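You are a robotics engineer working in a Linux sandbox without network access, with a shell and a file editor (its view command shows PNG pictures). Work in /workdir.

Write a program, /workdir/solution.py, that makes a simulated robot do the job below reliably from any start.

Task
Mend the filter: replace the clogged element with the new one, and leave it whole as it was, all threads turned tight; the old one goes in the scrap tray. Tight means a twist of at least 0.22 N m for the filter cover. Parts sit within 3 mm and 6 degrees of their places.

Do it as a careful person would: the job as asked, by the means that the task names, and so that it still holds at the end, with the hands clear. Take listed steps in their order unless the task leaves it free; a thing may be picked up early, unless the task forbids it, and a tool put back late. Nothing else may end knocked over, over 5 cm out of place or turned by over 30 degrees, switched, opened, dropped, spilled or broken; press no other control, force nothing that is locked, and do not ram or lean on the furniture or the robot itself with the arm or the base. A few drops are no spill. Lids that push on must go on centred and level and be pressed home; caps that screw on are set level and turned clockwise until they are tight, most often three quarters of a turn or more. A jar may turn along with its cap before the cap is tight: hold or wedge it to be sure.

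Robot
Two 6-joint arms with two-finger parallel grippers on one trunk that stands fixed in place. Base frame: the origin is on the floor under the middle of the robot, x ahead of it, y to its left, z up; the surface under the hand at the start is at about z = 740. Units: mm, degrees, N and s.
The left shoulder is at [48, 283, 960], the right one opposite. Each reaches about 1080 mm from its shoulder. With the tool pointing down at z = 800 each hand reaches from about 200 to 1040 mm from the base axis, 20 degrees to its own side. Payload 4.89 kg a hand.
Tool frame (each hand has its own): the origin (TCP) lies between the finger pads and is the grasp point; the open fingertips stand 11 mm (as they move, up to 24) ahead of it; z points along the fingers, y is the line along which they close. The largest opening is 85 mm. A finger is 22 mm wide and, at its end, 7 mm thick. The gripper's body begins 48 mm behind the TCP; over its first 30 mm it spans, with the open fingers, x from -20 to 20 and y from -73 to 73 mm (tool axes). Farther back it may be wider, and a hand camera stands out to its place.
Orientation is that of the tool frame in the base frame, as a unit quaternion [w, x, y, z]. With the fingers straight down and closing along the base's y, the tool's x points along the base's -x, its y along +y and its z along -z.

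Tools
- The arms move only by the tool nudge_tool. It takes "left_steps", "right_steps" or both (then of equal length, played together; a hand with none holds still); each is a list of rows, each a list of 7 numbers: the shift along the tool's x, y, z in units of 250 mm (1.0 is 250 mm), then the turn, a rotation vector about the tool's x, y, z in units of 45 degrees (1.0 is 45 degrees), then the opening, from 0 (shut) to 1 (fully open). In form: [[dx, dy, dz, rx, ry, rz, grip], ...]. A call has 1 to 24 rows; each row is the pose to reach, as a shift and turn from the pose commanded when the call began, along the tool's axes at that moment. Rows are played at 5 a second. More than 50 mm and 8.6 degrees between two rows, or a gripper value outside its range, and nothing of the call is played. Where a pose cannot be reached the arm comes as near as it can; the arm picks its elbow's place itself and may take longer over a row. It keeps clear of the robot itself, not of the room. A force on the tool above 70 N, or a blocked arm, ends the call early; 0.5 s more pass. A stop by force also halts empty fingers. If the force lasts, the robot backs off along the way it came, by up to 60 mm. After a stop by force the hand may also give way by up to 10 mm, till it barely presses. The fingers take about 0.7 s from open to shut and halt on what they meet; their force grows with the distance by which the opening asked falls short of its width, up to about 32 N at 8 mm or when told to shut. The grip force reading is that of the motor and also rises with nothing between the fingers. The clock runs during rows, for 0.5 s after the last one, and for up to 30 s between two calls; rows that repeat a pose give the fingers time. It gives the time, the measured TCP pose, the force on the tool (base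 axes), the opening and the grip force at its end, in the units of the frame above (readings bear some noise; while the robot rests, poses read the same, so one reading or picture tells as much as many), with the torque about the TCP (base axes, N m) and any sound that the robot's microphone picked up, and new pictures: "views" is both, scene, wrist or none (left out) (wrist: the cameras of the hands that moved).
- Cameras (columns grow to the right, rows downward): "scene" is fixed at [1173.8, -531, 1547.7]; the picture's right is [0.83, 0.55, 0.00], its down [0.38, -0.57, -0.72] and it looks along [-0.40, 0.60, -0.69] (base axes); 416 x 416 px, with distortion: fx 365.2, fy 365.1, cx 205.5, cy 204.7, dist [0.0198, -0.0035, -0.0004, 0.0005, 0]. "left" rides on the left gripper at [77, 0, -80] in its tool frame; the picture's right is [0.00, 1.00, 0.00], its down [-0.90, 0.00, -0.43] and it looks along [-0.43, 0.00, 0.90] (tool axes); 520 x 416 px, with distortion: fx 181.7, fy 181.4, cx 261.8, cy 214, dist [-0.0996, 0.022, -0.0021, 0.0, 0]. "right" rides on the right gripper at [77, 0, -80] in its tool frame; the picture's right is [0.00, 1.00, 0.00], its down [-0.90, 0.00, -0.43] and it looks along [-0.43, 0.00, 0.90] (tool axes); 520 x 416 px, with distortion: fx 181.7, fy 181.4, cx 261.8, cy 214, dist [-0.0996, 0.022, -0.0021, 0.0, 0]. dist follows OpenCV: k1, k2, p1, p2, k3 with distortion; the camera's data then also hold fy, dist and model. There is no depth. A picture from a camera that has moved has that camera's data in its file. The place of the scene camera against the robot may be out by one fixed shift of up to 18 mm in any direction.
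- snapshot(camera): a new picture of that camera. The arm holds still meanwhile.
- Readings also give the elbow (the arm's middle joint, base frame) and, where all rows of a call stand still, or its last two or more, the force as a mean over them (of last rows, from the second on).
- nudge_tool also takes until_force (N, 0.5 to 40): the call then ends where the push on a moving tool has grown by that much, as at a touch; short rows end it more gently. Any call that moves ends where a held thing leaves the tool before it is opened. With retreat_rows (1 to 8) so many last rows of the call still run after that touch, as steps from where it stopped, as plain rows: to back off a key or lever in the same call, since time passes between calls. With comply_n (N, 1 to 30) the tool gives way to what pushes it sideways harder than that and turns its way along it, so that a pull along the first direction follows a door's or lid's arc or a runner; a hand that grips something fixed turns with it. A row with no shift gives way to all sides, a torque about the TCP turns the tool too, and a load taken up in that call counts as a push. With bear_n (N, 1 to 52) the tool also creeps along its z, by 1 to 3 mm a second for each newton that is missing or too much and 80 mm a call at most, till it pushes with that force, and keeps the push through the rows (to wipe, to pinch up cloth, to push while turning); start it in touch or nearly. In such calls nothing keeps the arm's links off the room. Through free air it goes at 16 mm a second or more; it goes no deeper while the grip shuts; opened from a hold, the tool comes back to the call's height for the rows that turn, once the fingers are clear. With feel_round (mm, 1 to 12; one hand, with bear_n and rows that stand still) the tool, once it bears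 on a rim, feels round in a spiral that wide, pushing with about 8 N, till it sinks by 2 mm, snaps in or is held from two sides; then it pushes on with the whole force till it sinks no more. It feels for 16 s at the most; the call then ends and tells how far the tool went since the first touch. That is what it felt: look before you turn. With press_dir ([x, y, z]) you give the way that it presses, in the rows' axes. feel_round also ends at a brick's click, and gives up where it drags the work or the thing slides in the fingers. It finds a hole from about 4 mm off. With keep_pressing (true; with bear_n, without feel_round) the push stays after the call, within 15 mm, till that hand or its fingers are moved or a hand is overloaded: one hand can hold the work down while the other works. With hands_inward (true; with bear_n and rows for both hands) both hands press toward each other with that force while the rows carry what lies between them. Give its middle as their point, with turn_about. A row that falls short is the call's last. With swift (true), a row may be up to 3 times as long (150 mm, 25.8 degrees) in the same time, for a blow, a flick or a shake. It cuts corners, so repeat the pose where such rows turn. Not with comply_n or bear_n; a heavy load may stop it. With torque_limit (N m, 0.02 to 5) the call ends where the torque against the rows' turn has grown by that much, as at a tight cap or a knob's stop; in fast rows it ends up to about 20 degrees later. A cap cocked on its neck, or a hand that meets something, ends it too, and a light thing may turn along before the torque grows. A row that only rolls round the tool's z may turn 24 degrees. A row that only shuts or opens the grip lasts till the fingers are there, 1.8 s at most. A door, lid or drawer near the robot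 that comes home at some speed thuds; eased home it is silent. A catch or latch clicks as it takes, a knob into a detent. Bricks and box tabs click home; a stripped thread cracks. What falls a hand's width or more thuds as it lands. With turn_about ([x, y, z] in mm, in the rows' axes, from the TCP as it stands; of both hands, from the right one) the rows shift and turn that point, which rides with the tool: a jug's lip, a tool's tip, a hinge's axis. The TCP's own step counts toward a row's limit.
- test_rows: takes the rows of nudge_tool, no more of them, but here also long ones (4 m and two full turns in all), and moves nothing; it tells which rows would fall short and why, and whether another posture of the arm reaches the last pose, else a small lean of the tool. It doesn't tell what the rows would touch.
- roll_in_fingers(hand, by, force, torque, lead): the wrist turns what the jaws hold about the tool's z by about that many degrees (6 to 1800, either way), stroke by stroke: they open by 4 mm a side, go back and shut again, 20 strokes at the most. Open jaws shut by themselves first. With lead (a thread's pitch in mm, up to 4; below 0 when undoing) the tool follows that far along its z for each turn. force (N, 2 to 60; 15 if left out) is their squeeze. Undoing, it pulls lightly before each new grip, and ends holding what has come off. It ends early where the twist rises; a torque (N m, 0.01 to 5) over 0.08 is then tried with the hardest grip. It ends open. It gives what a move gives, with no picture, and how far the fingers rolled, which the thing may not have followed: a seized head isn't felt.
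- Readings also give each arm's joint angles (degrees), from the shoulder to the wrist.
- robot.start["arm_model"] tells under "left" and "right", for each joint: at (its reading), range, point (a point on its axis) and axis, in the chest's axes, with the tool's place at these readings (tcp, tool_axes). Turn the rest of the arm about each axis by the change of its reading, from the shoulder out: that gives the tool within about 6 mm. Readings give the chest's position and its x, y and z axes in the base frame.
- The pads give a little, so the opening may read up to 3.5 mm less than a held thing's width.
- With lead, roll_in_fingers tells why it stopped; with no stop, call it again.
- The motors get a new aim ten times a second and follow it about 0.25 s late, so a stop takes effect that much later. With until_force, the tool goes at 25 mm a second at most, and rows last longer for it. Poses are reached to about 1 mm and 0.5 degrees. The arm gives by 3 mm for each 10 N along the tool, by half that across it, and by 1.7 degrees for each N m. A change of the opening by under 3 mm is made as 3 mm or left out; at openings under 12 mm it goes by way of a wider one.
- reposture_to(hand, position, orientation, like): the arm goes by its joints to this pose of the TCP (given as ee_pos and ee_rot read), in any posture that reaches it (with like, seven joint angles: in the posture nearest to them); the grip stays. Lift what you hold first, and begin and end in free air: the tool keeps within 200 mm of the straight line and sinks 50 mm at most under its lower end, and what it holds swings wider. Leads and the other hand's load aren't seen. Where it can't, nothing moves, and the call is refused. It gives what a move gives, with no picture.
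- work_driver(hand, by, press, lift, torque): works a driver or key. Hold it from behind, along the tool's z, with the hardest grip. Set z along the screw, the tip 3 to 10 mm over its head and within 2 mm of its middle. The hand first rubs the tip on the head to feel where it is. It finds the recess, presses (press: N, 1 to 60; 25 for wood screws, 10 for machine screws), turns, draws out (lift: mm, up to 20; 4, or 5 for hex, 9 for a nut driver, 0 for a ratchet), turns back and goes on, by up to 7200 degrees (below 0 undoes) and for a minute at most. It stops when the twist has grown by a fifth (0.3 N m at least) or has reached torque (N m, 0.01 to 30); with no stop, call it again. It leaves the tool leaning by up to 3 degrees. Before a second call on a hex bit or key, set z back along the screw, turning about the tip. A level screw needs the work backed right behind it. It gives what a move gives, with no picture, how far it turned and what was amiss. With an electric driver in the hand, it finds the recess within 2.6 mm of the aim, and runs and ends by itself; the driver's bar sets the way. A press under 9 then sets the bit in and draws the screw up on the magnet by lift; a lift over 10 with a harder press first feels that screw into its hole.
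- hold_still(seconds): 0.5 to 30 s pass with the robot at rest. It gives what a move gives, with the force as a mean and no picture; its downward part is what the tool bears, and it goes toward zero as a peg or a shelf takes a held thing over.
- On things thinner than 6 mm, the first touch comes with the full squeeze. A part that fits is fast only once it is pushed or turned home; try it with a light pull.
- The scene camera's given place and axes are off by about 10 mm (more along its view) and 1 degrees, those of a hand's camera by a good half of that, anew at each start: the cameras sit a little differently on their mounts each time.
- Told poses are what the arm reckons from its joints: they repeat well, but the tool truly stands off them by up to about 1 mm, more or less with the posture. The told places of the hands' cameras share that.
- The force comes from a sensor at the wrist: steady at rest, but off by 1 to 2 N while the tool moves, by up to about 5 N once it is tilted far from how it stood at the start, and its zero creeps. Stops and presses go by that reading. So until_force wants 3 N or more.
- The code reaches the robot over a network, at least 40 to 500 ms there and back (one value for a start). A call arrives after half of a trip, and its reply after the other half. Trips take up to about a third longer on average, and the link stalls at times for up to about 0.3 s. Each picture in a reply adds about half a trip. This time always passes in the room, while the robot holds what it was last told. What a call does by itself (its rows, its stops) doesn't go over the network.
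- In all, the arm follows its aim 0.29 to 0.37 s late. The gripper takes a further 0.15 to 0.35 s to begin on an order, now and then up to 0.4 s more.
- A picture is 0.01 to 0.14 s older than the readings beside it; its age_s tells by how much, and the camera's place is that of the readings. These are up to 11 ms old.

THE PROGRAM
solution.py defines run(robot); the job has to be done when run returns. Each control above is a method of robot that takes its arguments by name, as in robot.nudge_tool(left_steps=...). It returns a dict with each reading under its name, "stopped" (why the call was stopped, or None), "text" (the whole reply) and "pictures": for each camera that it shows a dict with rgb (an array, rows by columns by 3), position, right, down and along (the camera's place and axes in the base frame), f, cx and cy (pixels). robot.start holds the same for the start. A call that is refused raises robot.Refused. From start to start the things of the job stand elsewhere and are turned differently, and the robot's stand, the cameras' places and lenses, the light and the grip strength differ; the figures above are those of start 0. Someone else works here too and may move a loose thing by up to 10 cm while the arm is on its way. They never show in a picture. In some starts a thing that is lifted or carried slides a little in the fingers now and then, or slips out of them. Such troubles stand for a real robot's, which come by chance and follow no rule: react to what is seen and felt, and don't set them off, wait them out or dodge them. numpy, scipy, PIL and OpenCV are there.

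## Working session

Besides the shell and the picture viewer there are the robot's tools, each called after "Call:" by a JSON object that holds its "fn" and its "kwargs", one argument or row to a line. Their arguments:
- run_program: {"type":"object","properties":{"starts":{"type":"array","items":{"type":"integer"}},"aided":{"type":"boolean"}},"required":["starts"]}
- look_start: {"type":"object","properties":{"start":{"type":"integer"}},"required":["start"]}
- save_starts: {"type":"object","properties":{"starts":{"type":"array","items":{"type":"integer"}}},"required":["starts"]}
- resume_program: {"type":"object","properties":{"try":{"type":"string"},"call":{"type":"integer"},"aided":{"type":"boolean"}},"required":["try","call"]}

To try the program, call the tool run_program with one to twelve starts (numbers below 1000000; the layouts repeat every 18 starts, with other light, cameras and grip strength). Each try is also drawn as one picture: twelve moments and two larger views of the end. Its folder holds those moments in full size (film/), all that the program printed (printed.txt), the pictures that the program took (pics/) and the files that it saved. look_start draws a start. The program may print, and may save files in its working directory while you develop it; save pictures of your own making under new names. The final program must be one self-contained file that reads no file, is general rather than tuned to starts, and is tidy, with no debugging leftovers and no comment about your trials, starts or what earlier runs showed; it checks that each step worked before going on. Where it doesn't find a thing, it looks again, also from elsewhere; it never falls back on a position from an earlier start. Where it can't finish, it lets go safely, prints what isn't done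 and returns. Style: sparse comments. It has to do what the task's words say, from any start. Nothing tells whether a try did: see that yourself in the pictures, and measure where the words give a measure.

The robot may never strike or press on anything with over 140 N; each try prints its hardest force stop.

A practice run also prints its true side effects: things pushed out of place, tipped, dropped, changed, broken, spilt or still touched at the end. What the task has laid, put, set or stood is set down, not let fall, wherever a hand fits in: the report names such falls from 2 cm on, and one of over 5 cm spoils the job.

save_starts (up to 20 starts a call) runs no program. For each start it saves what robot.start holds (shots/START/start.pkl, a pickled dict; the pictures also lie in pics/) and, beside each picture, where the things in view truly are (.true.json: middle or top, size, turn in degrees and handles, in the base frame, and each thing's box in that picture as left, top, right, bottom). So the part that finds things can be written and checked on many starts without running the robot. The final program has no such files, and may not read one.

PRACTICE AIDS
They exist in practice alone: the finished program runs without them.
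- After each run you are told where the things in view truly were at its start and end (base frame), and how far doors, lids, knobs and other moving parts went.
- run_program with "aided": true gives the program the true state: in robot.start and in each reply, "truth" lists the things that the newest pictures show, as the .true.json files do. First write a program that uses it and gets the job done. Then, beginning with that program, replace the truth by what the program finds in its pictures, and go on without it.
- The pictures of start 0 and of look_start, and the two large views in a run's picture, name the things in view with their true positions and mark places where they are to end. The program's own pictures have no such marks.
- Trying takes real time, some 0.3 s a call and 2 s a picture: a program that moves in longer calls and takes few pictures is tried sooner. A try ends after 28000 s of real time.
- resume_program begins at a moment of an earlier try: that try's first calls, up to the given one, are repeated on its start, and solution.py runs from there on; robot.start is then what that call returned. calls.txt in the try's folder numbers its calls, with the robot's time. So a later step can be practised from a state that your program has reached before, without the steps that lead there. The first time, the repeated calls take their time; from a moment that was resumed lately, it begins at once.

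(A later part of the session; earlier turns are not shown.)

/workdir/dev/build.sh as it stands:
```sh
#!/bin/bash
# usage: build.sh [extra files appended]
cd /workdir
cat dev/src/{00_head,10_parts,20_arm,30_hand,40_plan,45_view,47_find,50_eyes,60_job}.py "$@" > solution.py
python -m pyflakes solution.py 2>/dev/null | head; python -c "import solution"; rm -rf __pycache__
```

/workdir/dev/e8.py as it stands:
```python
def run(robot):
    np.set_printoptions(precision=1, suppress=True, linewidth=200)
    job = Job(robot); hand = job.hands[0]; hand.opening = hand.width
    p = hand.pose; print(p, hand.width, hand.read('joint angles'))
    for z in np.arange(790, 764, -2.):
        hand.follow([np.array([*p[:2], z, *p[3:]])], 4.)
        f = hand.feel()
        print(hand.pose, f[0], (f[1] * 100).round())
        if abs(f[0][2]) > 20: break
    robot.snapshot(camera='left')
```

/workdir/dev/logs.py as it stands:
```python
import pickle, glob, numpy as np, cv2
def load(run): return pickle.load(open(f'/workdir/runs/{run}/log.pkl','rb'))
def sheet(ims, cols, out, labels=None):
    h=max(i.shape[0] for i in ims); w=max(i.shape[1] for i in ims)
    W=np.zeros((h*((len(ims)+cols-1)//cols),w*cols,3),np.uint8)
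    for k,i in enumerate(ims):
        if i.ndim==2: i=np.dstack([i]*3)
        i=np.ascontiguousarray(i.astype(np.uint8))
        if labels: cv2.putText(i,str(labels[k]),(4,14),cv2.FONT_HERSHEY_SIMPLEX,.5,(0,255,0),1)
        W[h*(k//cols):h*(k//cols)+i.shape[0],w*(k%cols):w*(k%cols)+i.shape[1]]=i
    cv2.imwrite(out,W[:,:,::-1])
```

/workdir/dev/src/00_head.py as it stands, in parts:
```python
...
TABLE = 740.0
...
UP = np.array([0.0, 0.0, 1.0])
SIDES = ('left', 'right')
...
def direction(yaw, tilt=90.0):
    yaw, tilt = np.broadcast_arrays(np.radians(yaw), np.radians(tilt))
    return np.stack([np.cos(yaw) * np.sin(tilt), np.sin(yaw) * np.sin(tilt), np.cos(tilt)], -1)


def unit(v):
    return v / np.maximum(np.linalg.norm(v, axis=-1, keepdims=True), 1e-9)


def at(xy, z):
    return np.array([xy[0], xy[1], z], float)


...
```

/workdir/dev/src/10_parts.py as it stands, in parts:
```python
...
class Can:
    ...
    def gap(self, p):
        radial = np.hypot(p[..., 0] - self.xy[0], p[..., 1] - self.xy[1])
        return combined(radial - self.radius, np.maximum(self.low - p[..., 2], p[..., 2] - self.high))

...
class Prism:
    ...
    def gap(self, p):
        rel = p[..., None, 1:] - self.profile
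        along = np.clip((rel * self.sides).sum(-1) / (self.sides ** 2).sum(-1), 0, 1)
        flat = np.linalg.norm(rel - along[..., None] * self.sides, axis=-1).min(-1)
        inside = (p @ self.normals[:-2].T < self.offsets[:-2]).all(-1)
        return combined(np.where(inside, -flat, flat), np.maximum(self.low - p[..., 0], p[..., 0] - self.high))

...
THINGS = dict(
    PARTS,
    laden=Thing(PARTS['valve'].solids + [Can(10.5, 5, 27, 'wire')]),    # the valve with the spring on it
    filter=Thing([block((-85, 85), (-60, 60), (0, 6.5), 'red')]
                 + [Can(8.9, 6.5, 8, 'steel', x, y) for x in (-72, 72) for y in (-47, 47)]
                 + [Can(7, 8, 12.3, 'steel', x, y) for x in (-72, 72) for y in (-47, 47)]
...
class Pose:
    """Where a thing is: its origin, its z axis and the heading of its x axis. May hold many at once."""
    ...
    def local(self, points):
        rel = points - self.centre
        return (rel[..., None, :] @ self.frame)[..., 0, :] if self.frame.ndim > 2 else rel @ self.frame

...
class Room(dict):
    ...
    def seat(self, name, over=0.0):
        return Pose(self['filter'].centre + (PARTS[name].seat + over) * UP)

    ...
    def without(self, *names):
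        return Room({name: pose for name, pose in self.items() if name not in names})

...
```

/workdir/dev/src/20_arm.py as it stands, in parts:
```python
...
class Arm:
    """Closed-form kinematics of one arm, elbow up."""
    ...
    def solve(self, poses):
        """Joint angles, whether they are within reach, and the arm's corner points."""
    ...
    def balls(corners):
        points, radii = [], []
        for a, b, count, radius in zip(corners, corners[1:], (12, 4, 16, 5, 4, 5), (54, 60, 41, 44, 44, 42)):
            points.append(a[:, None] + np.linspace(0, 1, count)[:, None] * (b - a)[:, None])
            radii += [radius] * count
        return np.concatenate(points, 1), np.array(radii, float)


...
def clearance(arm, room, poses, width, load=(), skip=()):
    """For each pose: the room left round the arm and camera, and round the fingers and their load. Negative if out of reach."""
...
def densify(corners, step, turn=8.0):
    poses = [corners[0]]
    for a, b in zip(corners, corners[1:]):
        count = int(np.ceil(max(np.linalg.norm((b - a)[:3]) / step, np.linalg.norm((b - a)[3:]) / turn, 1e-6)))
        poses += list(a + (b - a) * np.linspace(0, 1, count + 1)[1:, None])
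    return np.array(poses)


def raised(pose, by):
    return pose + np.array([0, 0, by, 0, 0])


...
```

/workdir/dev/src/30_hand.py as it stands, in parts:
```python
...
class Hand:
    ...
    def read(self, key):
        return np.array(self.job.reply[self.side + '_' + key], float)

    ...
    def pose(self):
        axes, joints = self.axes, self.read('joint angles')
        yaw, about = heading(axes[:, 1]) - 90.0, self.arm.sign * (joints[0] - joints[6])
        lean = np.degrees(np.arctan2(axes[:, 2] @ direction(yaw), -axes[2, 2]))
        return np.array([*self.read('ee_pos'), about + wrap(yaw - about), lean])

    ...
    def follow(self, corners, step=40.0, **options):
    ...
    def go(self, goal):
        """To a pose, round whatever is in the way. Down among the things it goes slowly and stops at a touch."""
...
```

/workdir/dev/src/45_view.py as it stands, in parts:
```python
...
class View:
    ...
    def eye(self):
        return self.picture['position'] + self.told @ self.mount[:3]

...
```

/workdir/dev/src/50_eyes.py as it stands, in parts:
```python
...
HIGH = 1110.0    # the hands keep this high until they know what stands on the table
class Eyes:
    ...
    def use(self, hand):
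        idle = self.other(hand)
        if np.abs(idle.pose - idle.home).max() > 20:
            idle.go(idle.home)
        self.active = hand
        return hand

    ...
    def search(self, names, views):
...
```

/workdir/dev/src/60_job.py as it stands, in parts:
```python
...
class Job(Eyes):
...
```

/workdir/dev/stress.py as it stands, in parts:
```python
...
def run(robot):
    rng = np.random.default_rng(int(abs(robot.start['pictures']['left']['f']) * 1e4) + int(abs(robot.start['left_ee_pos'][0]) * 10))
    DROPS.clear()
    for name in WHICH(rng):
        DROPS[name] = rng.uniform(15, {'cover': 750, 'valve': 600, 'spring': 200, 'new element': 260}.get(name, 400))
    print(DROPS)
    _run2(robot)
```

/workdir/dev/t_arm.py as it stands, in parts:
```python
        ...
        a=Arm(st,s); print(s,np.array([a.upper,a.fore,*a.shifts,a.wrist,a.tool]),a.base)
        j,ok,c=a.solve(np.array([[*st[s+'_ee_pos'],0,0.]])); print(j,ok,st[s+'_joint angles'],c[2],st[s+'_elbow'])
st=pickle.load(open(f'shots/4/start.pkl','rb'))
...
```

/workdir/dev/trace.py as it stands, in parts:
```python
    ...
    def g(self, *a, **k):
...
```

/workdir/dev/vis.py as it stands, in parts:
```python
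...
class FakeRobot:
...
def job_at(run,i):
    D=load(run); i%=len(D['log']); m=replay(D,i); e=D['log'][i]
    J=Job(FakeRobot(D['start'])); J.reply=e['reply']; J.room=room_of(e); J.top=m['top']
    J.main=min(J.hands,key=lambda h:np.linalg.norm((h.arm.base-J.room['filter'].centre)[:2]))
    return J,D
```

```bash
cd /workdir && awk '$1>=1035 && $1<=1085' runs/024_start9/trace.txt | cut -c1-200; echo; awk '$1>=734 && $1<=1150' runs/026_start10/trace.txt | grep -v 'spot .* none' | cut -c1-200 | head -70; echo;  awk '$1>=205 && $1<=240' runs/019_start10/trace.txt | cut -c1-200
```

```text
 1043       look #67 right [ 958.4 -304.4  835.7  -63.7   30.3]
 1043         confirm cover: cover: [ 962.6 -314.1  769.5] t90 h116 off [ 0.6 -1.1 -0.5] true t90 q 0.97 1.02
 1053         look #68 right [ 958.5 -305.3  773.8  -63.3   29.7]
 1053         note_grip cover: held [-6.3 -0.5  8.5] pitch 60.3 w 59.5 true [-5.5 -0.3  7.5] t90
 1055     set_down  right pick [ 958.1 -304.5  774.1  -63.5   30. ] place [ 939.8 -314.5  786.7  -91.6  -60. ] tilt 0.0 cost 322
 1068 examine cover
 1073   look #69 right [ 939.4 -310.1  844.6 -121.8    0.1]
 1079   look #70 right [ 939.6 -310.4  844.2   -1.7    0.1]

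  734   look #49 right [ 810.3 -191.4  854.7    6.9    0. ]
  734     confirm tray: tray: [ 810.3 -190.3  740. ] t0 off [  0.3  -0.3 -16. ] true t0 q 0.96 0.85
  734     confirm old element: old element: [ 810.3 -191.2  784.1] t0 off [ 0.3 -0.2  0.1] true t0 q 0.45 0.80
  734 install cover
  734   bring_near cover
  734     roll_out cover
  788 examine cover
  794   look #50 left [995.4 399.9 953.3   7.2  15.2]
  800   look #51 left [999.6 425.8 952.9 157.1 -14.9]
  800   spot cover: [1064.2  394.9  769.5] t90 h-125 off [ 1.2  0.9 -0.5] true t90 0.93 1.11
  800   spot cover: [1063.1  393.5  769.5] t90 h56 off [ 0.1 -0.5 -0.5] true t90 0.98 1.05
  808   look #52 left [1038.6  404.7  846.3  156.2  -30. ]
  820   look #53 left [1037.1  390.9  846.5    6.2   30.1]
  833   look #54 left [1041.4  378.3  846.7 -144.1  -30.3]
  833   cover: [1062.9  393.2  769.5] t90 h-124 off [-0.1 -0.8 -0.5] true t90
  833 install cover
  833   bring_near cover
  833     roll_out cover
  870 examine cover
  881   look #55 left [ 966.3  321.7  977.1 -143.6  -30.3]
  888   look #56 left [943.5 379.8 976.6   6.   30.3]
  888   spot cover: [1067.3  391.1  769.5] t90 h-125 off [ 1.3  0.1 -0.5] true t90 0.92 1.09
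  888   spot cover: [1065.7  390.6  769.5] t90 h-128 off [-0.3 -0.4 -0.5] true t90 0.90 1.13
  901   look #57 left [1044.1  375.9  847.1 -143.6  -30.3]
  913   look #58 left [1039.6  388.8  846.7    6.3   30.2]
  926   look #59 left [1041.7  402.4  846.5  155.8  -30. ]
  926   cover: [1065.4  390.   769.5] t90 h-124 off [-0.6 -1.  -0.5] true t90
  926 install cover
  926   bring_near cover
  926     roll_out cover
  968 examine cover
  978   look #60 left [ 968.6  319.5  977.9 -143.8  -30. ]
  986   look #61 left [945.7 377.8 977.1   5.7  30. ]
  986   spot cover: [1044.5  404.   769.5] t90 h-124 off [ 0.5  0.  -0.5] true t90 0.91 1.10
  986   spot cover: [1047.4  404.3  769.5] t90 h56 off [ 3.4  0.3 -0.5] true t90 0.93 1.11
  996   look #62 left [1024.1  389.   846.6 -142.9  -29.8]
 1008   look #63 left [1019.3  402.1  846.7    6.8   30. ]
 1020   look #64 left [1029.1  427.3  846.6  126.9  -30. ]
 1020   cover: [1045.   402.8  769.5] t90 h-124 off [ 1.  -1.2 -0.5] true t90
 1020 install cover
 1020   bring_near cover
 1020     roll_out cover
 1061 examine cover
 1067   look #65 left [996.1 396.5 952.9   6.8  15.1]
 1073   look #66 left [999.8 422.7 953.1 156.8 -14.8]
 1073   spot cover: [1093.2  373.6  769.5] t90 h-120 off [ 1.2 -0.4 -0.5] true t90 0.92 1.09
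 1073   spot cover: [1092.1  372.7  769.5] t90 h-122 off [ 0.1 -1.3 -0.5] true t90 0.96 1.03
 1084   look #67 left [1058.4  390.7  838.1  154.7  -44.8]
 1102   look #68 left [1066.   370.8  846.9    4.9   30. ]
 1115   look #69 left [1041.7  336.6  862.5 -145.3  -45. ]
 1115   cover: [1093.4  373.4  769.5] t90 h59 off [ 1.4 -0.6 -0.5] true t90
 1115 install cover
 1115   bring_near cover
 1115     roll_out cover
 1126       !! NoWay no free way for the left hand [1041.7  336.6  862.5 -145.3  -45. ]
 1126 recover no free way for the left hand
 1126   let_go 
 1130 check 
 1148   look #70 left [ 819.1   59.5  909.9 -136.6   -0.1]

  211     look #12 left [820.4  59.8 939.2 -15.9  -0. ]
  211       confirm cover: cover: [820.  60. 854.] t0 off [-0. -0. -0.] true t0 q 0.68 0.89
  211     spot new element: [999.8 264.  780.1] t0 off [ 1.8 -0.   0.1] true t0 0.74 0.73
  211     !! Changed  [820.4  59.8 939.2 -15.9  -0. ]
  211 examine new element
  217   look #13 left [ 986.4  239.8  868.5 -121.7  -30. ]
  223   look #14 left [991.8 264.2 849.5  -1.1  15.1]
  227   !! Bumped the left hand fell short [995.6 269.6 854.8 118.5 -14.7]
  227 recover the left hand fell short
  227   let_go 
  231 examine new element
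  233   look #15 left [995.6 270.7 849.4 118.6 -15.1]
  239   look #16 left [992.3 264.6 849.2  -1.1  14.9]
```

```bash
cd /workdir && awk '{print}' runs/024_start9/calls.txt | grep -n . | sed -n '1,3p' | cut -c1-300; awk -F'[ :]+' '{print}' runs/024_start9/calls.txt | grep -E ' 10[56][0-9]\.' | cut -c1-260; cd dev; cat > t_leaf4.py <<'EOF'
from vis import *
J,D=job_at('024_start9',68)
h=J.hands[1]
p=np.array([939.8,-314.5,786.7,-91.6,-60.])
for dz in (45,20,0,-5):
    P=raised(p,dz)[None]
    j,ok,c=h.arm.solve(P); L,r=h.arm.balls(c); g=THINGS['leaflet'].gap(J.room['leaflet'].local(L[0]))-r
    print(dz,j,clearance(h.arm,J.room,P,59.,skip=('cover',)),g.min(),g.argmin(),L[0,g.argmin()],J.room['leaflet'].local(L[0,g.argmin()]))
print(np.array(c)[:,0])
print(J.room['leaflet'].centre,J.room['leaflet'].yaw)
print([t for t in D['start']['truth'] if t['name']=='leaflet'])
EOF
python t_leaf4.py
```

```text
1:1 1.1 s nudge_tool
2:2 2.3 s nudge_tool
3:3 4.8 s nudge_tool
445 1051.4 s nudge_tool
446 1052.8 s hold_still
447 1053.2 s snapshot
448 1054.7 s nudge_tool
449 1058.1 s nudge_tool
450 1061.3 s nudge_tool
451 1065.0 s nudge_tool
452 1066.5 s nudge_tool
453 1068.5 s nudge_tool
45 [[-15.54  70.74  35.41  83.49  32.81  63.6 ]] (array([54.]), array([58.24])) 66.6342011823304 8 [ 377.99 -365.19 1061.96] [-308.36  233.41  321.96]
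20 [[-15.54  72.45  35.68  85.48  32.81  63.6 ]] (array([54.]), array([39.5])) 62.02010128649812 8 [ 380.8  -365.97 1053.21] [-308.64  230.52  313.21]
0 [[-15.54  73.94  35.64  86.93  32.81  63.6 ]] (array([37.9]), array([28.5])) 58.47283800480922 8 [ 383.04 -366.59 1045.49] [-308.85  228.19  305.49]
-5 [[-15.54  74.33  35.59  87.27  32.81  63.6 ]] (array([33.63]), array([25.25])) 57.6261983435339 8 [ 383.6  -366.75 1043.46] [-308.91  227.62  303.46]
[[  96.88 -287.01  960.  ]
 [ 491.11 -396.65 1074.76]
 [ 456.01 -522.87 1074.76]
 [ 811.08 -621.61  941.19]
 [ 845.1  -499.3   941.19]
 [ 933.95 -524.01  902.71]
 [ 937.14 -409.73  836.7 ]]
[ 662.28 -102.99  740.  ] 79.80831960524037
[{'name': 'leaflet', 'centre': [567.0, -87.0, 873.0], 'size': [420.0, 193.0, 265.0], 'yaw': 80.0, 'tilt': 0, 'foot_top_z': [740.0, 1005.0]}]
```

```bash
cd /workdir/dev; cat > t_leaf4.py <<'EOF'
from vis import *
def rep(J,h,P):
    P=np.atleast_2d(P)
    j,ok,c=h.arm.solve(P); L,r=h.arm.balls(c); g=THINGS['leaflet'].gap(J.room['leaflet'].local(L))-r
    for k in range(len(P)): print(P[k],j[k],ok[k],'%.0f'%g[k].min(),g[k].argmin(),J.room['leaflet'].local(L[k,g[k].argmin()]))
J,D=job_at('024_start9',68)
h=J.hands[1]
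a=np.array([958.1,-304.5,774.1,-63.5,30.]); p=np.array([939.8,-314.5,786.7,-91.6,-60.])
rep(J,h,densify([a,raised(a,10),raised(p,45)],20,10))
rep(J,h,densify([raised(p,45),np.array([939.4,-310.1,844.6,-121.8,0.1])],20,10))
print()
J,D=job_at('026_start10',50)
h=J.hands[0]
rep(J,h,np.array([[*e['reply']['left_ee_pos'],0,0] for e in D['log'][50:52]]))
import re
P=[[float(x) for x in re.search(r'\[(.*)\]',l).group(1).split()] for l in open('/workdir/runs/026_start10/trace.txt') if re.search(r'look #(5\d|6\d) left',l)]
rep(J,h,np.array(P))
for i in range(49,71): print(i,D['log'][i]['truth'].get('leaflet',{}).get('centre'),end='; ')
EOF
python t_leaf4.py
```

```text
[ 958.1 -304.5  774.1  -63.5   30. ] [  6.02  70.03  41.1  122.54 117.93  66.67] True 40 12 [-174.52  191.8   365.17]
[ 958.1 -304.5  784.1  -63.5   30. ] [  6.02  69.3   41.05 121.77 117.93  66.67] True 44 10 [-185.14  228.3   356.57]
[ 956.27 -305.5   788.86  -66.31   21.  ] [  3.96  69.18  36.97 113.54 109.71  68.98] True 42 10 [-196.47  220.37  357.31]
[ 954.44 -306.5   793.62  -69.12   12.  ] [  1.73  69.67  32.73 106.4  101.33  70.45] True 43 12 [-201.22  175.38  367.62]
[ 952.61 -307.5   798.38  -71.93    3.  ] [ -0.61  70.52  28.79 100.26  92.84  71.3 ] True 37 12 [-215.79  164.71  361.75]
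[ 950.78 -308.5   803.14  -74.74   -6.  ] [-3.   71.43 25.64 95.18 84.3  71.64] True 35 12 [-231.23  154.38  355.36]
[ 948.95 -309.5   807.9   -77.55  -15.  ] [-5.4  72.11 23.85 91.26 75.74 71.57] True 34 12 [-247.23  145.31  350.53]
[ 947.12 -310.5   812.66  -80.36  -24.  ] [-7.74 72.36 23.78 88.56 67.16 71.09] True 39 12 [-263.33  138.09  348.81]
[ 945.29 -311.5   817.42  -83.17  -33.  ] [-9.97 72.14 25.4  86.92 58.57 70.2 ] True 45 8 [-279.43  243.13  314.77]
[ 943.46 -312.5   822.18  -85.98  -42.  ] [-12.05  71.65  28.27  85.93  49.99  68.81] True 50 9 [-291.34  202.45  329.45]
[ 941.63 -313.5   826.94  -88.79  -51.  ] [-13.92  71.12  31.8   85.05  41.39  66.74] True 60 8 [-299.89  235.98  320.03]
[ 939.8 -314.5  831.7  -91.6  -60. ] [-15.54  70.74  35.41  83.49  32.81  63.6 ] True 67 8 [-308.36  233.41  321.96]
[ 939.8 -314.5  831.7  -91.6  -60. ] [-15.54  70.74  35.41  83.49  32.81  63.6 ] True 67 8 [-308.36  233.41  321.96]
[ 939.74 -313.87  833.54  -95.91  -51.41] [-14.37  65.55  44.32  99.44  39.36  76.6 ] True 80 8 [-301.4   246.12  347.91]
[ 939.69 -313.24  835.39 -100.23  -42.83] [-12.75  62.25  48.81 108.73  47.22  86.56] True 90 8 [-292.92  257.35  363.9 ]
[ 939.63 -312.61  837.23 -104.54  -34.24] [-10.77  60.17  50.53 113.27  55.84  94.56] True 97 8 [-283.27  267.28  373.73]
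[ 939.57 -311.99  839.07 -108.86  -25.66] [ -8.51  59.27  49.88 114.07  64.79 101.45] True 99 8 [-272.84  275.28  377.96]
[ 939.51 -311.36  840.91 -113.17  -17.07] [ -6.13  59.66  46.84 111.65  73.7  107.78] True 96 9 [-259.64  247.23  395.62]
[ 939.46 -310.73  842.76 -117.49   -8.49] [ -3.76  61.62  41.03 106.09  82.24 113.96] True 83 9 [-247.15  248.26  385.27]
[ 939.4 -310.1  844.6 -121.8    0.1] [ -1.55  65.74  31.29  96.98  90.09 120.25] True 59 9 [-234.49  244.14  362.89]

[995.4 399.9 953.3   0.    0. ] [-7.01 74.1   0.   74.1  90.   -7.01] False 38 12 [277.34 148.41 336.36]
[999.6 425.8 952.9   0.    0. ] [-8.56 74.2   0.   74.2  90.   -8.56] False 44 9 [290.22 218.36 314.61]
[995.4 399.9 953.3   7.2  15.2] [ -7.    61.7   28.42 105.32  90.05   0.2 ] True 98 9 [282.79 250.88 384.79]
[999.6 425.8 952.9 157.1 -14.9] [-10.68  64.54  22.17  99.21  81.82 147.31] True 91 9 [302.38 233.77 369.41]
[1038.6  404.7  846.3  156.2  -30. ] [-11.09  67.26  39.2  131.8   73.38 148.87] True 80 9 [304.75 226.07 354.32]
[1037.1  390.9  846.5    6.2   30.1] [ -6.18  66.27  42.35 138.72  90.01   0.02] True 72 9 [277.7  240.96 359.82]
[1041.4  378.3  846.7 -144.1  -30.3] [  -1.35   72.39   28.82  126.91  106.62 -149.27] True 35 12 [239.18 169.72 348.5 ]
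[ 966.3  321.7  977.1 -143.6  -30.3] [   2.59   52.83   47.75  125.01  108.51 -145.05] True 145 36 [ 147.46 -127.81  404.71]
[943.5 379.8 976.6   6.   30.3] [ -6.13  44.14  65.2  139.64  89.93  -0.12] True 130 36 [ 257.47 -105.91  395.12]
[1044.1  375.9  847.1 -143.6  -30.3] [  -1.14   73.38   26.68  125.57  106.93 -148.6 ] True 28 12 [237.41 168.33 341.47]
[1039.6  388.8  846.7    6.3   30.2] [ -6.    66.74  41.41 138.35  90.15   0.26] True 69 9 [276.69 240.32 357.21]
[1041.7  402.4  846.5  155.8  -30. ] [-10.95  67.94  37.76 130.97  73.27 148.63] True 77 9 [303.96 224.82 350.48]
[ 968.6  319.5  977.9 -143.8  -30. ] [   2.66   53.31   46.57  124.1   108.28 -145.09] True 147 9 [240.97 307.63 427.65]
[945.7 377.8 977.1   5.7  30. ] [ -6.01  44.5   64.31 138.8   89.84  -0.27] True 133 36 [ 255.87 -108.61  396.71]
[1024.1  389.   846.6 -142.9  -29.8] [  -2.02   68.39   36.72  130.23  106.6  -148.64] True 53 10 [250.06 212.85 362.18]
[1019.3  402.1  846.7    6.8   30. ] [ -6.99  63.05  48.86 141.9   89.91  -0.16] True 90 9 [282.55 247.1  377.52]
[1029.1  427.3  846.6  126.9  -30. ] [-15.17  72.82  24.53 109.42  62.33 114.72] True 79 9 [329.04 206.01 322.6 ]
[996.1 396.5 952.9   6.8  15.1] [ -6.79  62.01  27.82 104.93  90.     0.  ] True 96 9 [281.69 250.51 383.08]
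[999.8 422.7 953.1 156.8 -14.8] [-10.49  64.75  21.67  98.83  81.86 147.2 ] True 90 9 [301.29 233.68 368.21]
[1058.4  390.7  838.1  154.7  -44.8] [-12.08  69.63  44.45 152.36  64.67 151.54] True 75 9 [310.52 218.56 340.96]
[1066.   370.8  846.9    4.9   30. ] [ -4.84  73.03  28.35 131.39  90.03   0.05] True 38 12 [262.52 156.95 343.92]
[1041.7  336.6  862.5 -145.3  -45. ] [   3.16   70.69   38.48  147.46  115.72 -151.2 ] True 35 12 [210.82 190.37 360.45]
49 [582.0, 72.0, 873.0]; 50 None; 51 None; 52 None; 53 None; 54 None; 55 None; 56 None; 57 None; 58 None; 59 None; 60 None; 61 None; 62 None; 63 None; 64 None; 65 None; 66 None; 67 None; 68 None; 69 None; 70 [588.0, 65.0, 873.0]; 
```

```bash
cd /workdir/dev; cat > t_leaf5.py <<'EOF'
from vis import *
import re
out=[]
for f in sorted(glob.glob('/workdir/runs/*/log.pkl')):
    run=f.split('/')[-2]
    if run<'017': continue
    D=load(run); T={}
    for e in D['log'][:9][::-1]: T.update(e['truth'])
    T.update({t['name']:t for t in D['start'].get('truth',[])})
    if 'leaflet' not in T: continue
    t=T['leaflet']; leaf=Pose(at(np.array(t['centre'])-96.5*direction(t['yaw']+90.),TABLE),UP,t['yaw'])
    arms={s:Arm(D['start'],s) for s in SIDES}
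    for l in open(f'/workdir/runs/{run}/trace.txt'):
        m=re.search(r'look #\d+ (left|right) \[(.*)\]',l)
        if m: P=[m.group(2)]; side=m.group(1)
        else:
            m=re.search(r'take .* (left|right) pick \[(.*?)\] place \[(.*?)\]',l)
            if not m: continue
            P=[m.group(2),m.group(3)]; side=m.group(1)
        for p in P:
            p=np.array([[float(x) for x in p.split()]])
            j,ok,c=arms[side].solve(p); L,r=arms[side].balls(c); g=(THINGS['leaflet'].gap(leaf.local(L))-r)[0]
            ext=[THINGS['leaflet'].gap(leaf.local(a+30*unit(a-b)))[0]-rr for a,b,rr in ((c[1],c[2],60),(c[3],c[4],44),(c[4],c[5],44),(c[5],c[6],42))]
            out.append((min(g.min(),min(ext)),run,l.split()[0],side,p[0],round(g.min()),g.argmin(),np.round(ext),j[0,2].round()))
out.sort(key=lambda o:o[0])
seen=set()
for o in out:
    k=(o[1],tuple((o[4]/20).round()))
    if k in seen: continue
    seen.add(k); print(*o[1:])
    if len(seen)>45: break
EOF
python t_leaf5.py
```

```text
020_start12 1123 right [ 620.7 -164.4  773.6  -76.5   30.2] 5 36 [248. 101. -16.  83.] 98.0
029_start3 271 left [ 600.4 -239.2  796.4  -41.6    0. ] 4 32 [293. -10.  73. 139.] 48.0
020_start15 486 left [681.8  17.3 769.7  19.2  20. ] 13 36 [211. 107. -10.  96.] 89.0
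029_start3 375 left [ 651.  -271.7  832.4  -41.2   15.1] 0 32 [291.  -9.  64. 137.] 49.0
029_start3 1618 left [ 660.8 -209.5  796.4  -22.5    0. ] -7 33 [251.  14.  69. 125.] 42.0
020_start12 818 right [645.5 -47.3 768.8 150.2 -10. ] 19 36 [237. 107.  -4. 108.] 93.0
027_start3 46 right [857.5  73.9 906.6 142.2 -45. ] 16 28 [225.  67.  -3. 116.] 28.0
029_start3 1282 left [ 571.  -268.7  769.4  -14.4    0. ] 26 32 [299.  -3. 103. 159.] 47.0
029_start3 925 left [ 570.2 -269.   773.4  -29.5   -0. ] 27 32 [301.  -2. 104. 160.] 47.0
029_start3 885 left [ 569.7 -268.8  773.1  -29.5    0. ] 28 32 [301.  -2. 104. 160.] 47.0
020_start12 863 right [645.8 -47.3 768.4 141.4 -10.1] 23 36 [234. 109.  -0. 111.] 92.0
027_start14 950 right [815.9 134.  787.   -0.3  19.8] 21 36 [122. 123.  -0.  99.] 40.0
029_start3 367 left [ 658.5 -268.2  828.1   79.2  -14.8] 5 33 [246.  28.  65. 129.] 39.0
020_start12 1116 right [ 620.4 -161.4  810.6  -78.4   30.1] 26 36 [270. 118.   6. 103.] 96.0
020_start15 498 left [681.7  18.2 810.5  19.1  20. ] 32 36 [237. 125.   9. 115.] 89.0
020_start12 730 right [648.4 -44.1 769.3 -72.6  20. ] 29 36 [215. 116.   9. 107.] 83.0
022_start25 588 right [ 695.4 -154.   767.8  154.     0. ] 35 36 [243.  84.  10. 134.] 90.0
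023_start1 360 right [905.2 -36.1 769.6 135.  -30. ] 10 19 [ 50. 146.  77. 193.] 32.0
027_start14 516 left [917.9 205.6 771.   91.4  10. ] 11 23 [ 71. 147. 129. 147.] 31.0
029_start3 596 left [ 688.2 -182.5  818.3   55.3   20. ] 11 30 [256.  11.  68. 166.] 34.0
029_start3 1308 left [ 571.7 -268.6  801.5  -14.3    0.1] 36 32 [308.  11. 107. 167.] 46.0
029_start13 42 right [850.2  74.4 906.4 142.5 -45.1] 30 25 [175. 117.  12. 119.] 32.0
026_start13 42 right [850.4  75.4 906.5 142.6 -45.1] 29 25 [175. 117.  12. 119.] 31.0
020_start12 854 right [645.6 -47.9 806.6 150.3 -10.1] 36 36 [260. 123.  13. 125.] 92.0
027_start13 42 right [851.2  73.2 906.8 142.6 -45. ] 30 25 [175. 117.  13. 120.] 32.0
022_start25 667 right [ 700.5 -149.9  769.4   56.8    0. ] 40 36 [240.  89.  15. 139.] 89.0
029_start3 480 right [773.8 -64.  799.2  16.3   0.4] 21 36 [279. 161.  15. 109.] 65.0
029_start3 913 left [ 569.2 -269.4  804.   -29.8   -0.1] 39 32 [309.  15. 110. 169.] 46.0
029_start3 472 right [ 773.7  -64.3  799.3 -103.     0.3] 22 36 [278. 160.  15. 111.] 64.0
020_start15 629 right [594.4 152.7 767.8 146.    0. ] 39 36 [210.  97.  15. 137.] 69.0
029_start3 486 right [774.1 -64.2 798.7 137.    0.1] 22 36 [277. 162.  15. 111.] 64.0
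019_start10 233 left [995.6 270.7 849.4 118.6 -15.1] 21 12 [ 15. 251. 166. 301.] 16.0
029_start3 672 left [ 689.6 -178.8  820.8  -19.7    0. ] 16 34 [242.  50.  48. 116.] 41.0
029_start7 863 right [ 722.9 -199.9  818.9  -53.8   14.7] 42 36 [267.  92.  16. 140.] 91.0
020_start15 578 right [617.2  70.1 773.1  75.9   0. ] 42 36 [231.  85.  16. 142.] 79.0
028_start10 704 left [1070.   451.7  946.2 -136.5  -45.1] 24 12 [ 16. 252. 167. 279.] 19.0
023_start1 403 right [919.6 -64.4 770.5 -90.  -20. ] 17 14 [ 18. 183. 141. 272.] 28.0
027_start14 649 left [968.2 233.3 766.2 135.6 -55. ] 28 36 [ 75. 171.  17.  69.] 64.0
022_start13 433 left [749.4  -0.6 772.7 -51.8   0.2] 36 26 [208.  92.  17. 141.] 63.0
029_start13 512 left [749.    0.2 773.3 -52.    0.1] 37 26 [209.  92.  17. 142.] 63.0
027_start13 758 left [750.2  -0.5 772.9 -51.8   0.3] 36 26 [208.  92.  18. 142.] 63.0
020_start16 434 left [ 633.9  112.4  816.5 -166.3    0.2] 32 36 [305. 125.  18. 128.] 96.0
019_start7 432 right [ 927.8 -168.6  771.1  -80.8   -0.1] 18 15 [ 39. 183. 109. 238.] 26.0
020_start13 219 left [749.8  -0.1 773.1 -51.8   0. ] 37 26 [208.  93.  18. 142.] 63.0
026_start13 254 left [749.9  -0.1 773.1 -51.8   0. ] 37 26 [208.  93.  19. 143.] 62.0
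022_start25 423 right [ 694.1 -155.7  790.7  -78.6    0.4] 44 36 [257.  93.  19. 143.] 90.0
```

```bash
cd /workdir/dev; cat > t_leaf6.py <<'EOF'
from vis import *
out=[]
for f in sorted(glob.glob('/workdir/runs/02[2-9]*/log.pkl')):
    run=f.split('/')[-2]
    D=load(run); J=Job(FakeRobot(D['start']))
    for e in D['log']:
        J.reply=e['reply']; h=J.hands[SIDES.index(e['cam'])]
        j,ok,c=h.arm.solve(h.pose[None]); t=h.read('joint angles')
        out.append((t[3],j[0,2]-t[3],j[0,1]-t[1],*(h.read('elbow')-c[1][0]),*(h.read('elbow')-c[2][0])))
out=np.array(out)
for a,b in ((0,18),(18,22),(22,26),(26,32),(32,45),(45,70),(70,140)):
    o=out[(out[:,0]>=a)&(out[:,0]<b)]
    if len(o): print(a,b,len(o),o.mean(0)[[1,2,5]],o.std(0)[[1,2,5]],np.abs(o).max(0)[[1,2,5]])
for run,i in (('019_start10',14),('019_start10',15),('024_start9',68),('024_start9',69)):
    e=load(run)['log'][i]; c=e['cam']; print(run,i,e['reply'][c+'_joint angles'],e['reply'][c+'_elbow'])
EOF
python t_leaf6.py
```

```text
0 18 62 [-0.02  0.    0.07] [0.51 0.24 1.62] [1.75 0.78 5.59]
18 22 62 [-0.07  0.03  0.3 ] [0.4  0.18 1.34] [1.13 0.51 3.75]
22 26 172 [-0.04  0.02  0.16] [0.32 0.15 1.07] [1.55 0.74 4.99]
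26 32 333 [-0.02  0.01  0.11] [0.26 0.12 0.88] [1.18 0.48 3.82]
32 45 804 [-0. -0. -0.] [0.21 0.1  0.69] [0.74 0.37 2.55]
45 70 1123 [-0.    0.    0.04] [0.13 0.06 0.47] [0.7  0.33 2.19]
70 140 721 [ 0.   -0.01 -0.01] [0.12 0.06 0.38] [0.38 0.22 1.06]
019_start10 14 [1.3, 66.6, 0.0, 33.9, 115.7, 90.0, 0.3] [450.0, 403.9, 1128.9]
019_start10 15 [-2.5, 74.4, 0.0, 16.1, 97.2, 76.5, 116.8] [469.1, 430.9, 1074.0]
024_start9 68 [5.9, 70.0, 0.0, 41.0, 122.3, 117.7, 66.4] [457.2, -372.0, 1105.0]
024_start9 69 [-1.6, 65.8, 0.0, 31.1, 96.7, 90.0, 120.3] [448.1, -424.0, 1134.1]
```

```bash
cd /workdir; ls runs/024_start9/film runs/019_start10/film | head -40; grep -n "def follow" -A14 runs/024_start9/solution.py; grep -n "    def go" -A14 runs/024_start9/solution.py;  grep -n "def set_down" -A10 runs/024_start9/solution.py
```

```text
runs/019_start10/film:
00_0s.png
01_39s.png
02_66s.png
03_103s.png
04_147s.png
05_184s.png
06_269s.png
07_336s.png
08_461s.png
09_634s.png
10_708s.png
11_803s.png

runs/024_start9/film:
00_0s.png
01_42s.png
02_92s.png
03_136s.png
04_197s.png
05_281s.png
06_441s.png
07_616s.png
08_782s.png
09_936s.png
10_1159s.png
11_1290s.png
508:    def follow(self, corners, step=40.0, **options):
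509-        poses, last = [], self.pose
510-        for corner in corners:
511-            poses += [last] * bool(poses) + list(densify([last, corner], step)[1:])
512-            last = corner
513-        while poses:
514-            batch, poses = np.array(poses[:21]), poses[21:]
515-            axes = self.axes
516-            turns = Rotation.from_matrix(axes.T @ tool_axes(batch)).as_rotvec(degrees=True)
517-            if self.play(np.hstack([(batch[:, :3] - self.read('ee_pos')) @ axes, turns]), **options):
518-                return True
519-        return False
520-
521-    def settle(self, pose):
522-        for _ in range(3):
528:    def go(self, goal):
529-        """To a pose, round whatever is in the way."""
530-        way = route(self.arm, self.job.room, self.pose, goal, self.width if self.load else self.opening, self.load)
531-        if way is None:
532-            raise NoWay(f'no free way for the {self.side} hand')
533-        self.follow(way[1:], 22.0 if self.load else 40.0)
534-        if 3 < np.abs(self.pose - goal).max() < 20:
535-            self.settle(goal)
536-        if np.abs(self.pose - goal).max() > 5:
537-            raise Bumped(f'the {self.side} hand fell short')
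538-
539-    def rise(self, by):
540-        self.follow([raised(np.append(self.pose[:4], round(self.pose[4])), by)], 15.0)
541-
542-    def grip(self, opening):
1406:    def set_down(self, move):
1407-        hand, name = move.hand, move.hand.load[0][0]
1408-        hand.go(raised(move.place, move.goals.lift))
1409-        if not any(hand.follow([raised(move.place, by)], step, until_force=3.5) for by, step in ((14.0, 3.0), (-12.0, 1.6))):
1410-            raise Bumped(f'nothing under the {name}')
1411-        if hand.pose[2] > move.place[2] + 20:
1412-            raise Bumped(f'something under the {name}')
1413-        return self.release(move)
1414-
1415-    def way_up(self, name, spots, pose, steps):
1416-        """The first of at most so many moves that leave a part standing."""
```

```bash
cd /workdir; cat > dev/e9.py <<'EOF'


def run(robot):
    np.set_printoptions(precision=1, suppress=True, linewidth=200)
    job = Job(robot); hand = job.hands[1]; hand.opening = 0
    def leaf():
        r = robot.snapshot(camera='scene')
        return [(t['centre'], t['yaw']) for t in r['truth'] if t['name'] == 'leaflet']
    print(hand.pose, leaf())
    for p in densify([hand.pose, np.array([939.8, -314.5, 831.7, -91.6, -60.])], 20, 8)[1:]:
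        hand.follow([p])
        print(hand.pose, hand.read('joint angles'), hand.read('elbow'), leaf())
    for p in (np.array([939.8, -314.5, 788, -91.6, -60.]),):
        hand.follow([p], 4.)
        print(hand.pose, hand.read('joint angles'), hand.read('elbow'), leaf())
EOF
dev/build.sh dev/e9.py
```

```text
(no output)
```

Call:
{"fn": "resume_program", "kwargs": {
  "try": "024_start9",
  "call": 448,
  "aided": true
}}

```text
start 9: the program ran to its end; ended at 1083 s after 27 calls; force stops 0; side effects: rf cover is still touched; picture: runs/030_start9/film.png
truly, at the start (base frame, mm): new element middle [804.0, 163.0, 780.0], turned 162.0 degrees; filter cover middle [820.0, -40.0, 848.0], turned 90.0 degrees; scrap tray top [810.0, -290.0, 744.0], turned 92.0 degrees; leaflet middle [567.0, -87.0, 873.0], turned 80.0 degrees; wipes carton middle [480.0, 430.0, 795.0], turned 84.0 degrees; scrap tray middle [810.0, -290.0, 756.0], turned 92.0 degrees
truly, at the end (base frame, mm): new element middle [820.0, -40.0, 806.0], turned 146.0 degrees; bypass valve middle [819.0, -40.0, 851.0], turned 75.0 degrees; hold-down spring middle [819.0, -40.0, 867.0], turned 75.0 degrees; filter cover middle [940.0, -311.0, 781.0], turned -138.0 degrees; clogged element middle [810.0, -291.0, 784.0], turned 88.0 degrees; scrap tray top [810.0, -290.0, 744.0], turned 92.0 degrees; scrap tray middle [810.0, -290.0, 756.0], turned 92.0 degrees; wipes carton middle [480.0, 430.0, 795.0], turned 84.0 degrees; leaflet middle [542.0, -111.0, 873.0], turned 90.0 degrees
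[ 958.6 -305.6  783.9  -63.4   30. ] [([567.0, -87.0, 873.0], 80.0)]
[ 956.7 -305.7  788.1  -65.9   22.7] [  4.3  69.2   0.   37.6 114.7 111.3  68.7] [ 456.  -382.9 1110.9] [([567.0, -87.0, 873.0], 80.0)]
[ 955.7 -307.   791.7  -68.    15.1] [  2.5  69.5   0.   34.2 108.9 104.2  69.8] [ 456.9 -395.9 1109. ] [([567.0, -87.0, 873.0], 80.0)]
[ 954.1 -307.8  796.1  -70.8    7.4] [  0.5  70.    0.   30.7 103.2  96.9  71.1] [ 458.9 -410.  1104.9] [([567.0, -87.0, 873.0], 80.0)]
[ 951.5 -308.1  800.6  -72.6    0.3] [-1.4 70.6  0.  27.9 98.6 90.3 71.2] [ 460.9 -422.  1100.8] [([567.0, -87.0, 873.0], 80.0)]
[ 951.6 -310.   803.5  -75.4   -7.8] [-3.5 72.1  0.  24.2 93.7 82.7 71.7] [ 464.  -438.1 1090.8] [([567.0, -88.0, 873.0], 80.0)]
[ 949.4 -309.9  808.1  -77.5  -15.2] [-5.5 71.9  0.  24.2 91.6 75.5 71.4] [ 463.  -451.9 1092.1] [([566.0, -89.0, 873.0], 80.0)]
[ 947.7 -310.5  814.1  -79.6  -22. ] [-7.2 72.6  0.  22.7 88.2 69.1 71. ] [ 463.  -464.1 1087.2] [([559.0, -96.0, 874.0], 83.0)]
[ 945.4 -312.5  813.4  -82.1  -30.1] [-9.4 72.1  0.  25.5 87.9 61.3 70.3] [ 460.1 -478.9 1091.1] [([549.0, -105.0, 873.0], 87.0)]
[ 945.2 -311.6  820.1  -84.7  -37.2] [-11.   72.2   0.   26.   85.9  54.5  69.9] [ 458.8 -490.2 1090.1] [([542.0, -111.0, 873.0], 90.0)]
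[ 942.5 -313.4  822.9  -86.9  -45.6] [-12.9  71.5   0.   29.7  85.5  46.5  67.7] [ 454.  -502.8 1094.9] [([542.0, -111.0, 873.0], 90.0)]
[ 941.2 -313.4  827.5  -89.1  -52.4] [-14.2  71.1   0.   32.2  84.7  40.1  66.1] [ 452. -512. 1098.] [([542.0, -111.0, 873.0], 90.0)]
[ 940.7 -315.2  831.6  -91.8  -59.8] [-15.5  70.8   0.   35.2  83.5  33.   64.1] [ 448. -521. 1100.] [([542.0, -111.0, 873.0], 90.0)]
[ 939.2 -313.4  788.7  -91.8  -59.8] [-15.5  73.2   0.   37.   88.3  32.8  64. ] [ 454. -522. 1083.] [([542.0, -111.0, 873.0], 90.0)]
```

```bash
cd /workdir; ls runs/030_start9/pics | grep png | head -30; python - <<'EOF'
import cv2,glob,numpy as np
fs=sorted(glob.glob('runs/030_start9/pics/*scene.png'))
print(len(fs))
ims=[cv2.resize(cv2.imread(f),None,fx=1.6,fy=1.6,interpolation=cv2.INTER_CUBIC) for f in (fs[-10],fs[-7])]
cv2.imwrite('/tmp/a.png',np.hstack(ims))
EOF
```

```text
505_scene.png
507_scene.png
509_scene.png
511_scene.png
513_scene.png
515_scene.png
517_scene.png
519_scene.png
521_scene.png
523_scene.png
525_scene.png
527_scene.png
529_scene.png
531_scene.png
14
```

View /tmp/a.png

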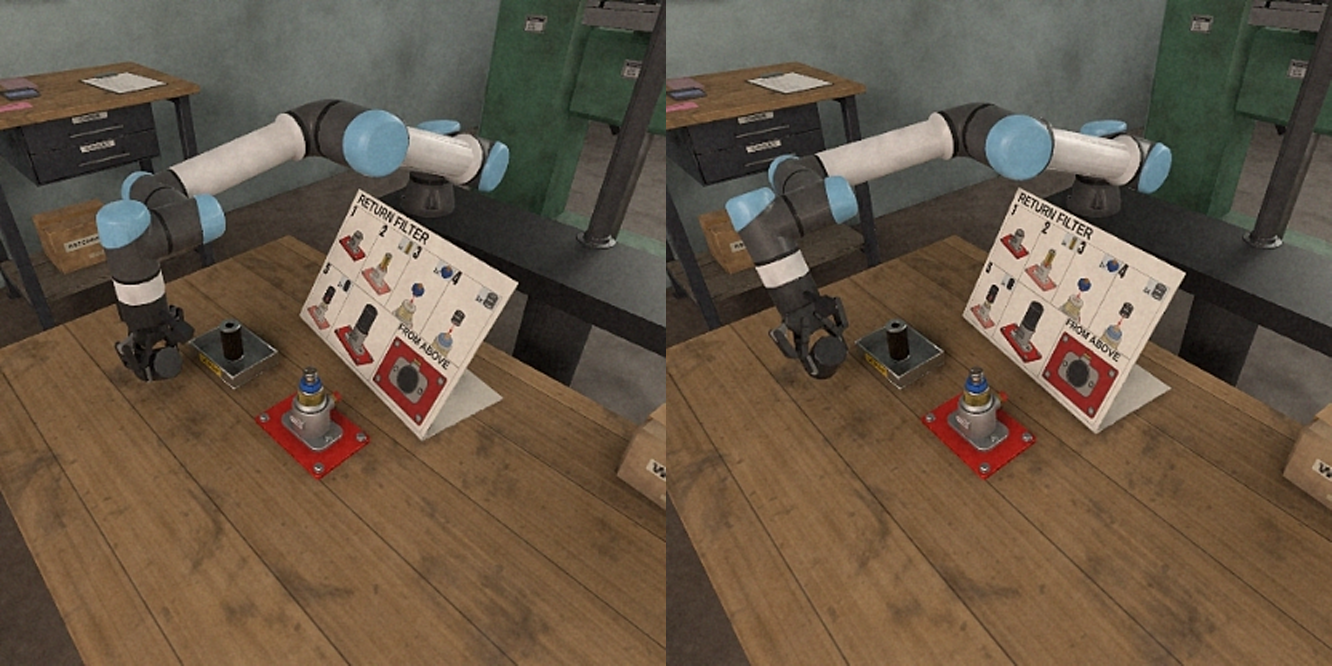

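```bash
cd /workdir; cat > dev/e9.py <<'EOF'


GROUPS = {'upper': range(5, 10), 'elbow in': range(10, 14), 'elbow out': range(14, 18), 'fore a': range(18, 23), 'fore b': range(23, 29), 'wrist1 out': range(29, 34), 'middle': range(34, 39), 'last': range(39, 46)}
_balls = Arm.balls
def fat(corners):
    p, r = _balls(corners); return p, r + FAT[0]
FAT = [0]
Arm.balls = staticmethod(fat)
def run(robot):
    np.set_printoptions(precision=0, suppress=True, linewidth=200)
    job = Job(robot); room = job.room; rng = np.random.default_rng(int(robot.start['left_ee_pos'][0] * 10))
    T = {t['name']: t for t in robot.start['truth']}
    room['filter'] = Pose(at(T['filter cover']['centre'], TABLE), UP, 90.); room['cover'] = room.seat('cover', -6)
    room['new element'] = Pose(T['new element']['centre'])
    t = T['scrap tray']; room['tray'] = Pose(at(t.get('centre', t.get('top')), TABLE), UP, t['yaw'])
    room['carton'] = Pose(room['filter'].centre + [-340, 470, 0], UP, 84)
    def leaf(r=None):
        r = r or robot.snapshot(camera='scene')
        t = [t for t in r['truth'] if t['name'] == 'leaflet'][0]
        room['leaflet'] = Pose(at(np.array(t['centre']) - 96.5 * direction(t['yaw'] + 90.), TABLE), UP, t['yaw'])
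        return np.array([*t['centre'], t['yaw']])
    def gaps(h, P):
        j, ok, c = h.arm.solve(P); L, r = _balls(c)
        return THINGS['leaflet'].solids[0].gap(room['leaflet'].local(L)) - r, ok, L, r, c
    for h in job.hands: h.follow([np.array([*h.pose[:2], HIGH, 0, 0])]); h.follow([h.home])
    leaf(robot.start)
    for name in list(GROUPS) * 2:
        idx = np.array(GROUPS[name]); rest = np.array([i for i in range(46) if i < idx[0] - 2 or i > idx[-1] + 2]); done = False
        for h in rng.permutation(job.hands):
            P = np.column_stack([rng.uniform(450, 1100, 30000), rng.uniform(-500, 500, 30000), rng.uniform(790, 950, 30000), rng.uniform(-30, 30, 30000), rng.uniform(-40, 30, 30000)])
            g, ok, L, r, c = gaps(h, P)
            good = ok & (np.abs(g[:, idx].min(1) - 55) < 5) & np.isin(g.argmin(1), idx)
            for p in P[good][:60]:
                grad = np.array([gaps(h, (p + e)[None])[0][0, idx].min() - gaps(h, p[None])[0][0, idx].min() for e in np.eye(5)[:3]] + [0, 0])
                line = [p]
                for _ in range(15):
                    q = line[-1]; g0 = gaps(h, q[None])[0][0, idx].min()
                    grad = np.array([gaps(h, (q + e)[None])[0][0, idx].min() - g0 for e in np.eye(5)[:3]] + [0, 0]) * [1, 1, 0.5, 0, 0]
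                    line.append(q - 4 * grad / max(grad @ grad, 0.15))
                line = np.array(line); g2, ok2, *_ = gaps(h, line)
                rooms = np.array(clearance(h.arm, room.without('leaflet'), line, 85.))
                if not ok2.all() or rooms.min() < 20 or g2[-1, idx].min() > 8 or (g2[:, rest].min(1) - g2[:, idx].min(1)).min() < 15 or clearance(h.arm, room, line, 85.)[1].min() < 30 or line[:, 2].min() < 780: continue
                FAT[0] = 35
                try: job.use(h).go(p)
                except NoWay: continue
                finally: FAT[0] = 0
                a = leaf()
                for q in line[1:]:
                    try: h.follow([q])
                    except Bumped as e: print(e)
                    g, _, L, r, c = gaps(h, h.pose[None]); before = room['leaflet']; k = g[0].argmin()
                    n = unit(np.array([THINGS['leaflet'].solids[0].gap(before.local(L[0, k] + e)) for e in np.eye(3)]) - g[0, k] - r[k])
                    b = leaf(); dev = np.abs(h.pose - q)[:3].max()
                    if np.abs(a - b).max() > 1.5 or dev > 3: break
                inward = unit(c[1][0] - c[2][0]); along = unit(c[1][0] - c[0][0]) if k < 14 else unit(c[3][0] - c[2][0])
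                print(name, h.side, 'ball', k, 'gap %.0f' % g[0, k], 'dir along/in/other', -100 * np.array([n @ along, n @ inward, n @ np.cross(along, inward) * h.arm.sign]), 'moved', b - a, 'dev %.0f' % dev, h.pose)
                h.follow(list(line[::-1][np.argmin(np.abs(line[::-1] - q).sum(1)):][::3]) + [p]); leaf()
                done = True; break
            if done: break
        if not done: print(name, 'no probe')
EOF
dev/build.sh dev/e9.py
```

```text
(no output)
```

Call:
{"fn": "run_program", "kwargs": {
  "starts": [9,10],
  "aided": true
}}

```text
start 9: the program crashed; ended at 116 s after 57 calls; force stops 0; side effects: none; picture: runs/031_start9/film.png
truly, at the start (base frame, mm): new element middle [804.0, 163.0, 780.0], turned 162.0 degrees; filter cover middle [820.0, -40.0, 848.0], turned 90.0 degrees; scrap tray top [810.0, -290.0, 744.0], turned 92.0 degrees; leaflet middle [567.0, -87.0, 873.0], turned 80.0 degrees; wipes carton middle [480.0, 430.0, 795.0], turned 84.0 degrees; scrap tray middle [810.0, -290.0, 756.0], turned 92.0 degrees
truly, at the end (base frame, mm): new element middle [804.0, 163.0, 780.0], turned 162.0 degrees; filter cover middle [820.0, -40.0, 848.0], turned 90.0 degrees; scrap tray top [810.0, -290.0, 744.0], turned 92.0 degrees; scrap tray middle [810.0, -290.0, 756.0], turned 92.0 degrees; wipes carton middle [480.0, 430.0, 795.0], turned 84.0 degrees
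upper no probe
elbow in right ball 12 gap 18 dir along/in/other [   4.   -6. -100.] moved [0. 0. 0. 0.] dev 5 [ 978. -278.  818.   26.    5.]
elbow out no probe
fore a no probe
fore b no probe
wrist1 out right ball 33 gap -9 dir along/in/other [ 21.   1. -98.] moved [0. 0. 0. 0.] dev 5 [682. 275. 866.   8.  28.]
middle no probe
last no probe
upper no probe
Traceback (most recent call last):
  File "solution.py", line 1850, in run
    a = leaf()
  File "solution.py", line 1822, in leaf
    t = [t for t in r['truth'] if t['name'] == 'leaflet'][0]
        ~~~~~~~~~~~~~~~~~~~~~~~~~~~~~~~~~~~~~~~~~~~~~~~~~^^^
IndexError: list index out of range

start 10: the program crashed; ended at 23 s after 8 calls; force stops 0; side effects: none; picture: runs/031_start10/film.png
truly, at the start (base frame, mm): new element middle [998.0, 264.0, 780.0], turned 110.0 degrees; filter cover middle [820.0, 60.0, 848.0], turned 90.0 degrees; scrap tray top [810.0, -190.0, 744.0], turned 92.0 degrees; leaflet middle [582.0, 72.0, 873.0], turned 101.0 degrees; scrap tray middle [810.0, -190.0, 756.0], turned 92.0 degrees; wipes carton middle [480.0, 530.0, 795.0], turned 84.0 degrees
truly, at the end (base frame, mm): new element middle [998.0, 264.0, 780.0], turned 110.0 degrees; filter cover middle [820.0, 60.0, 848.0], turned 90.0 degrees; scrap tray top [810.0, -190.0, 744.0], turned 92.0 degrees
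upper no probe
Traceback (most recent call last):
  File "solution.py", line 1850, in run
    a = leaf()
  File "solution.py", line 1822, in leaf
    t = [t for t in r['truth'] if t['name'] == 'leaflet'][0]
        ~~~~~~~~~~~~~~~~~~~~~~~~~~~~~~~~~~~~~~~~~~~~~~~~~^^^
IndexError: list index out of range
```

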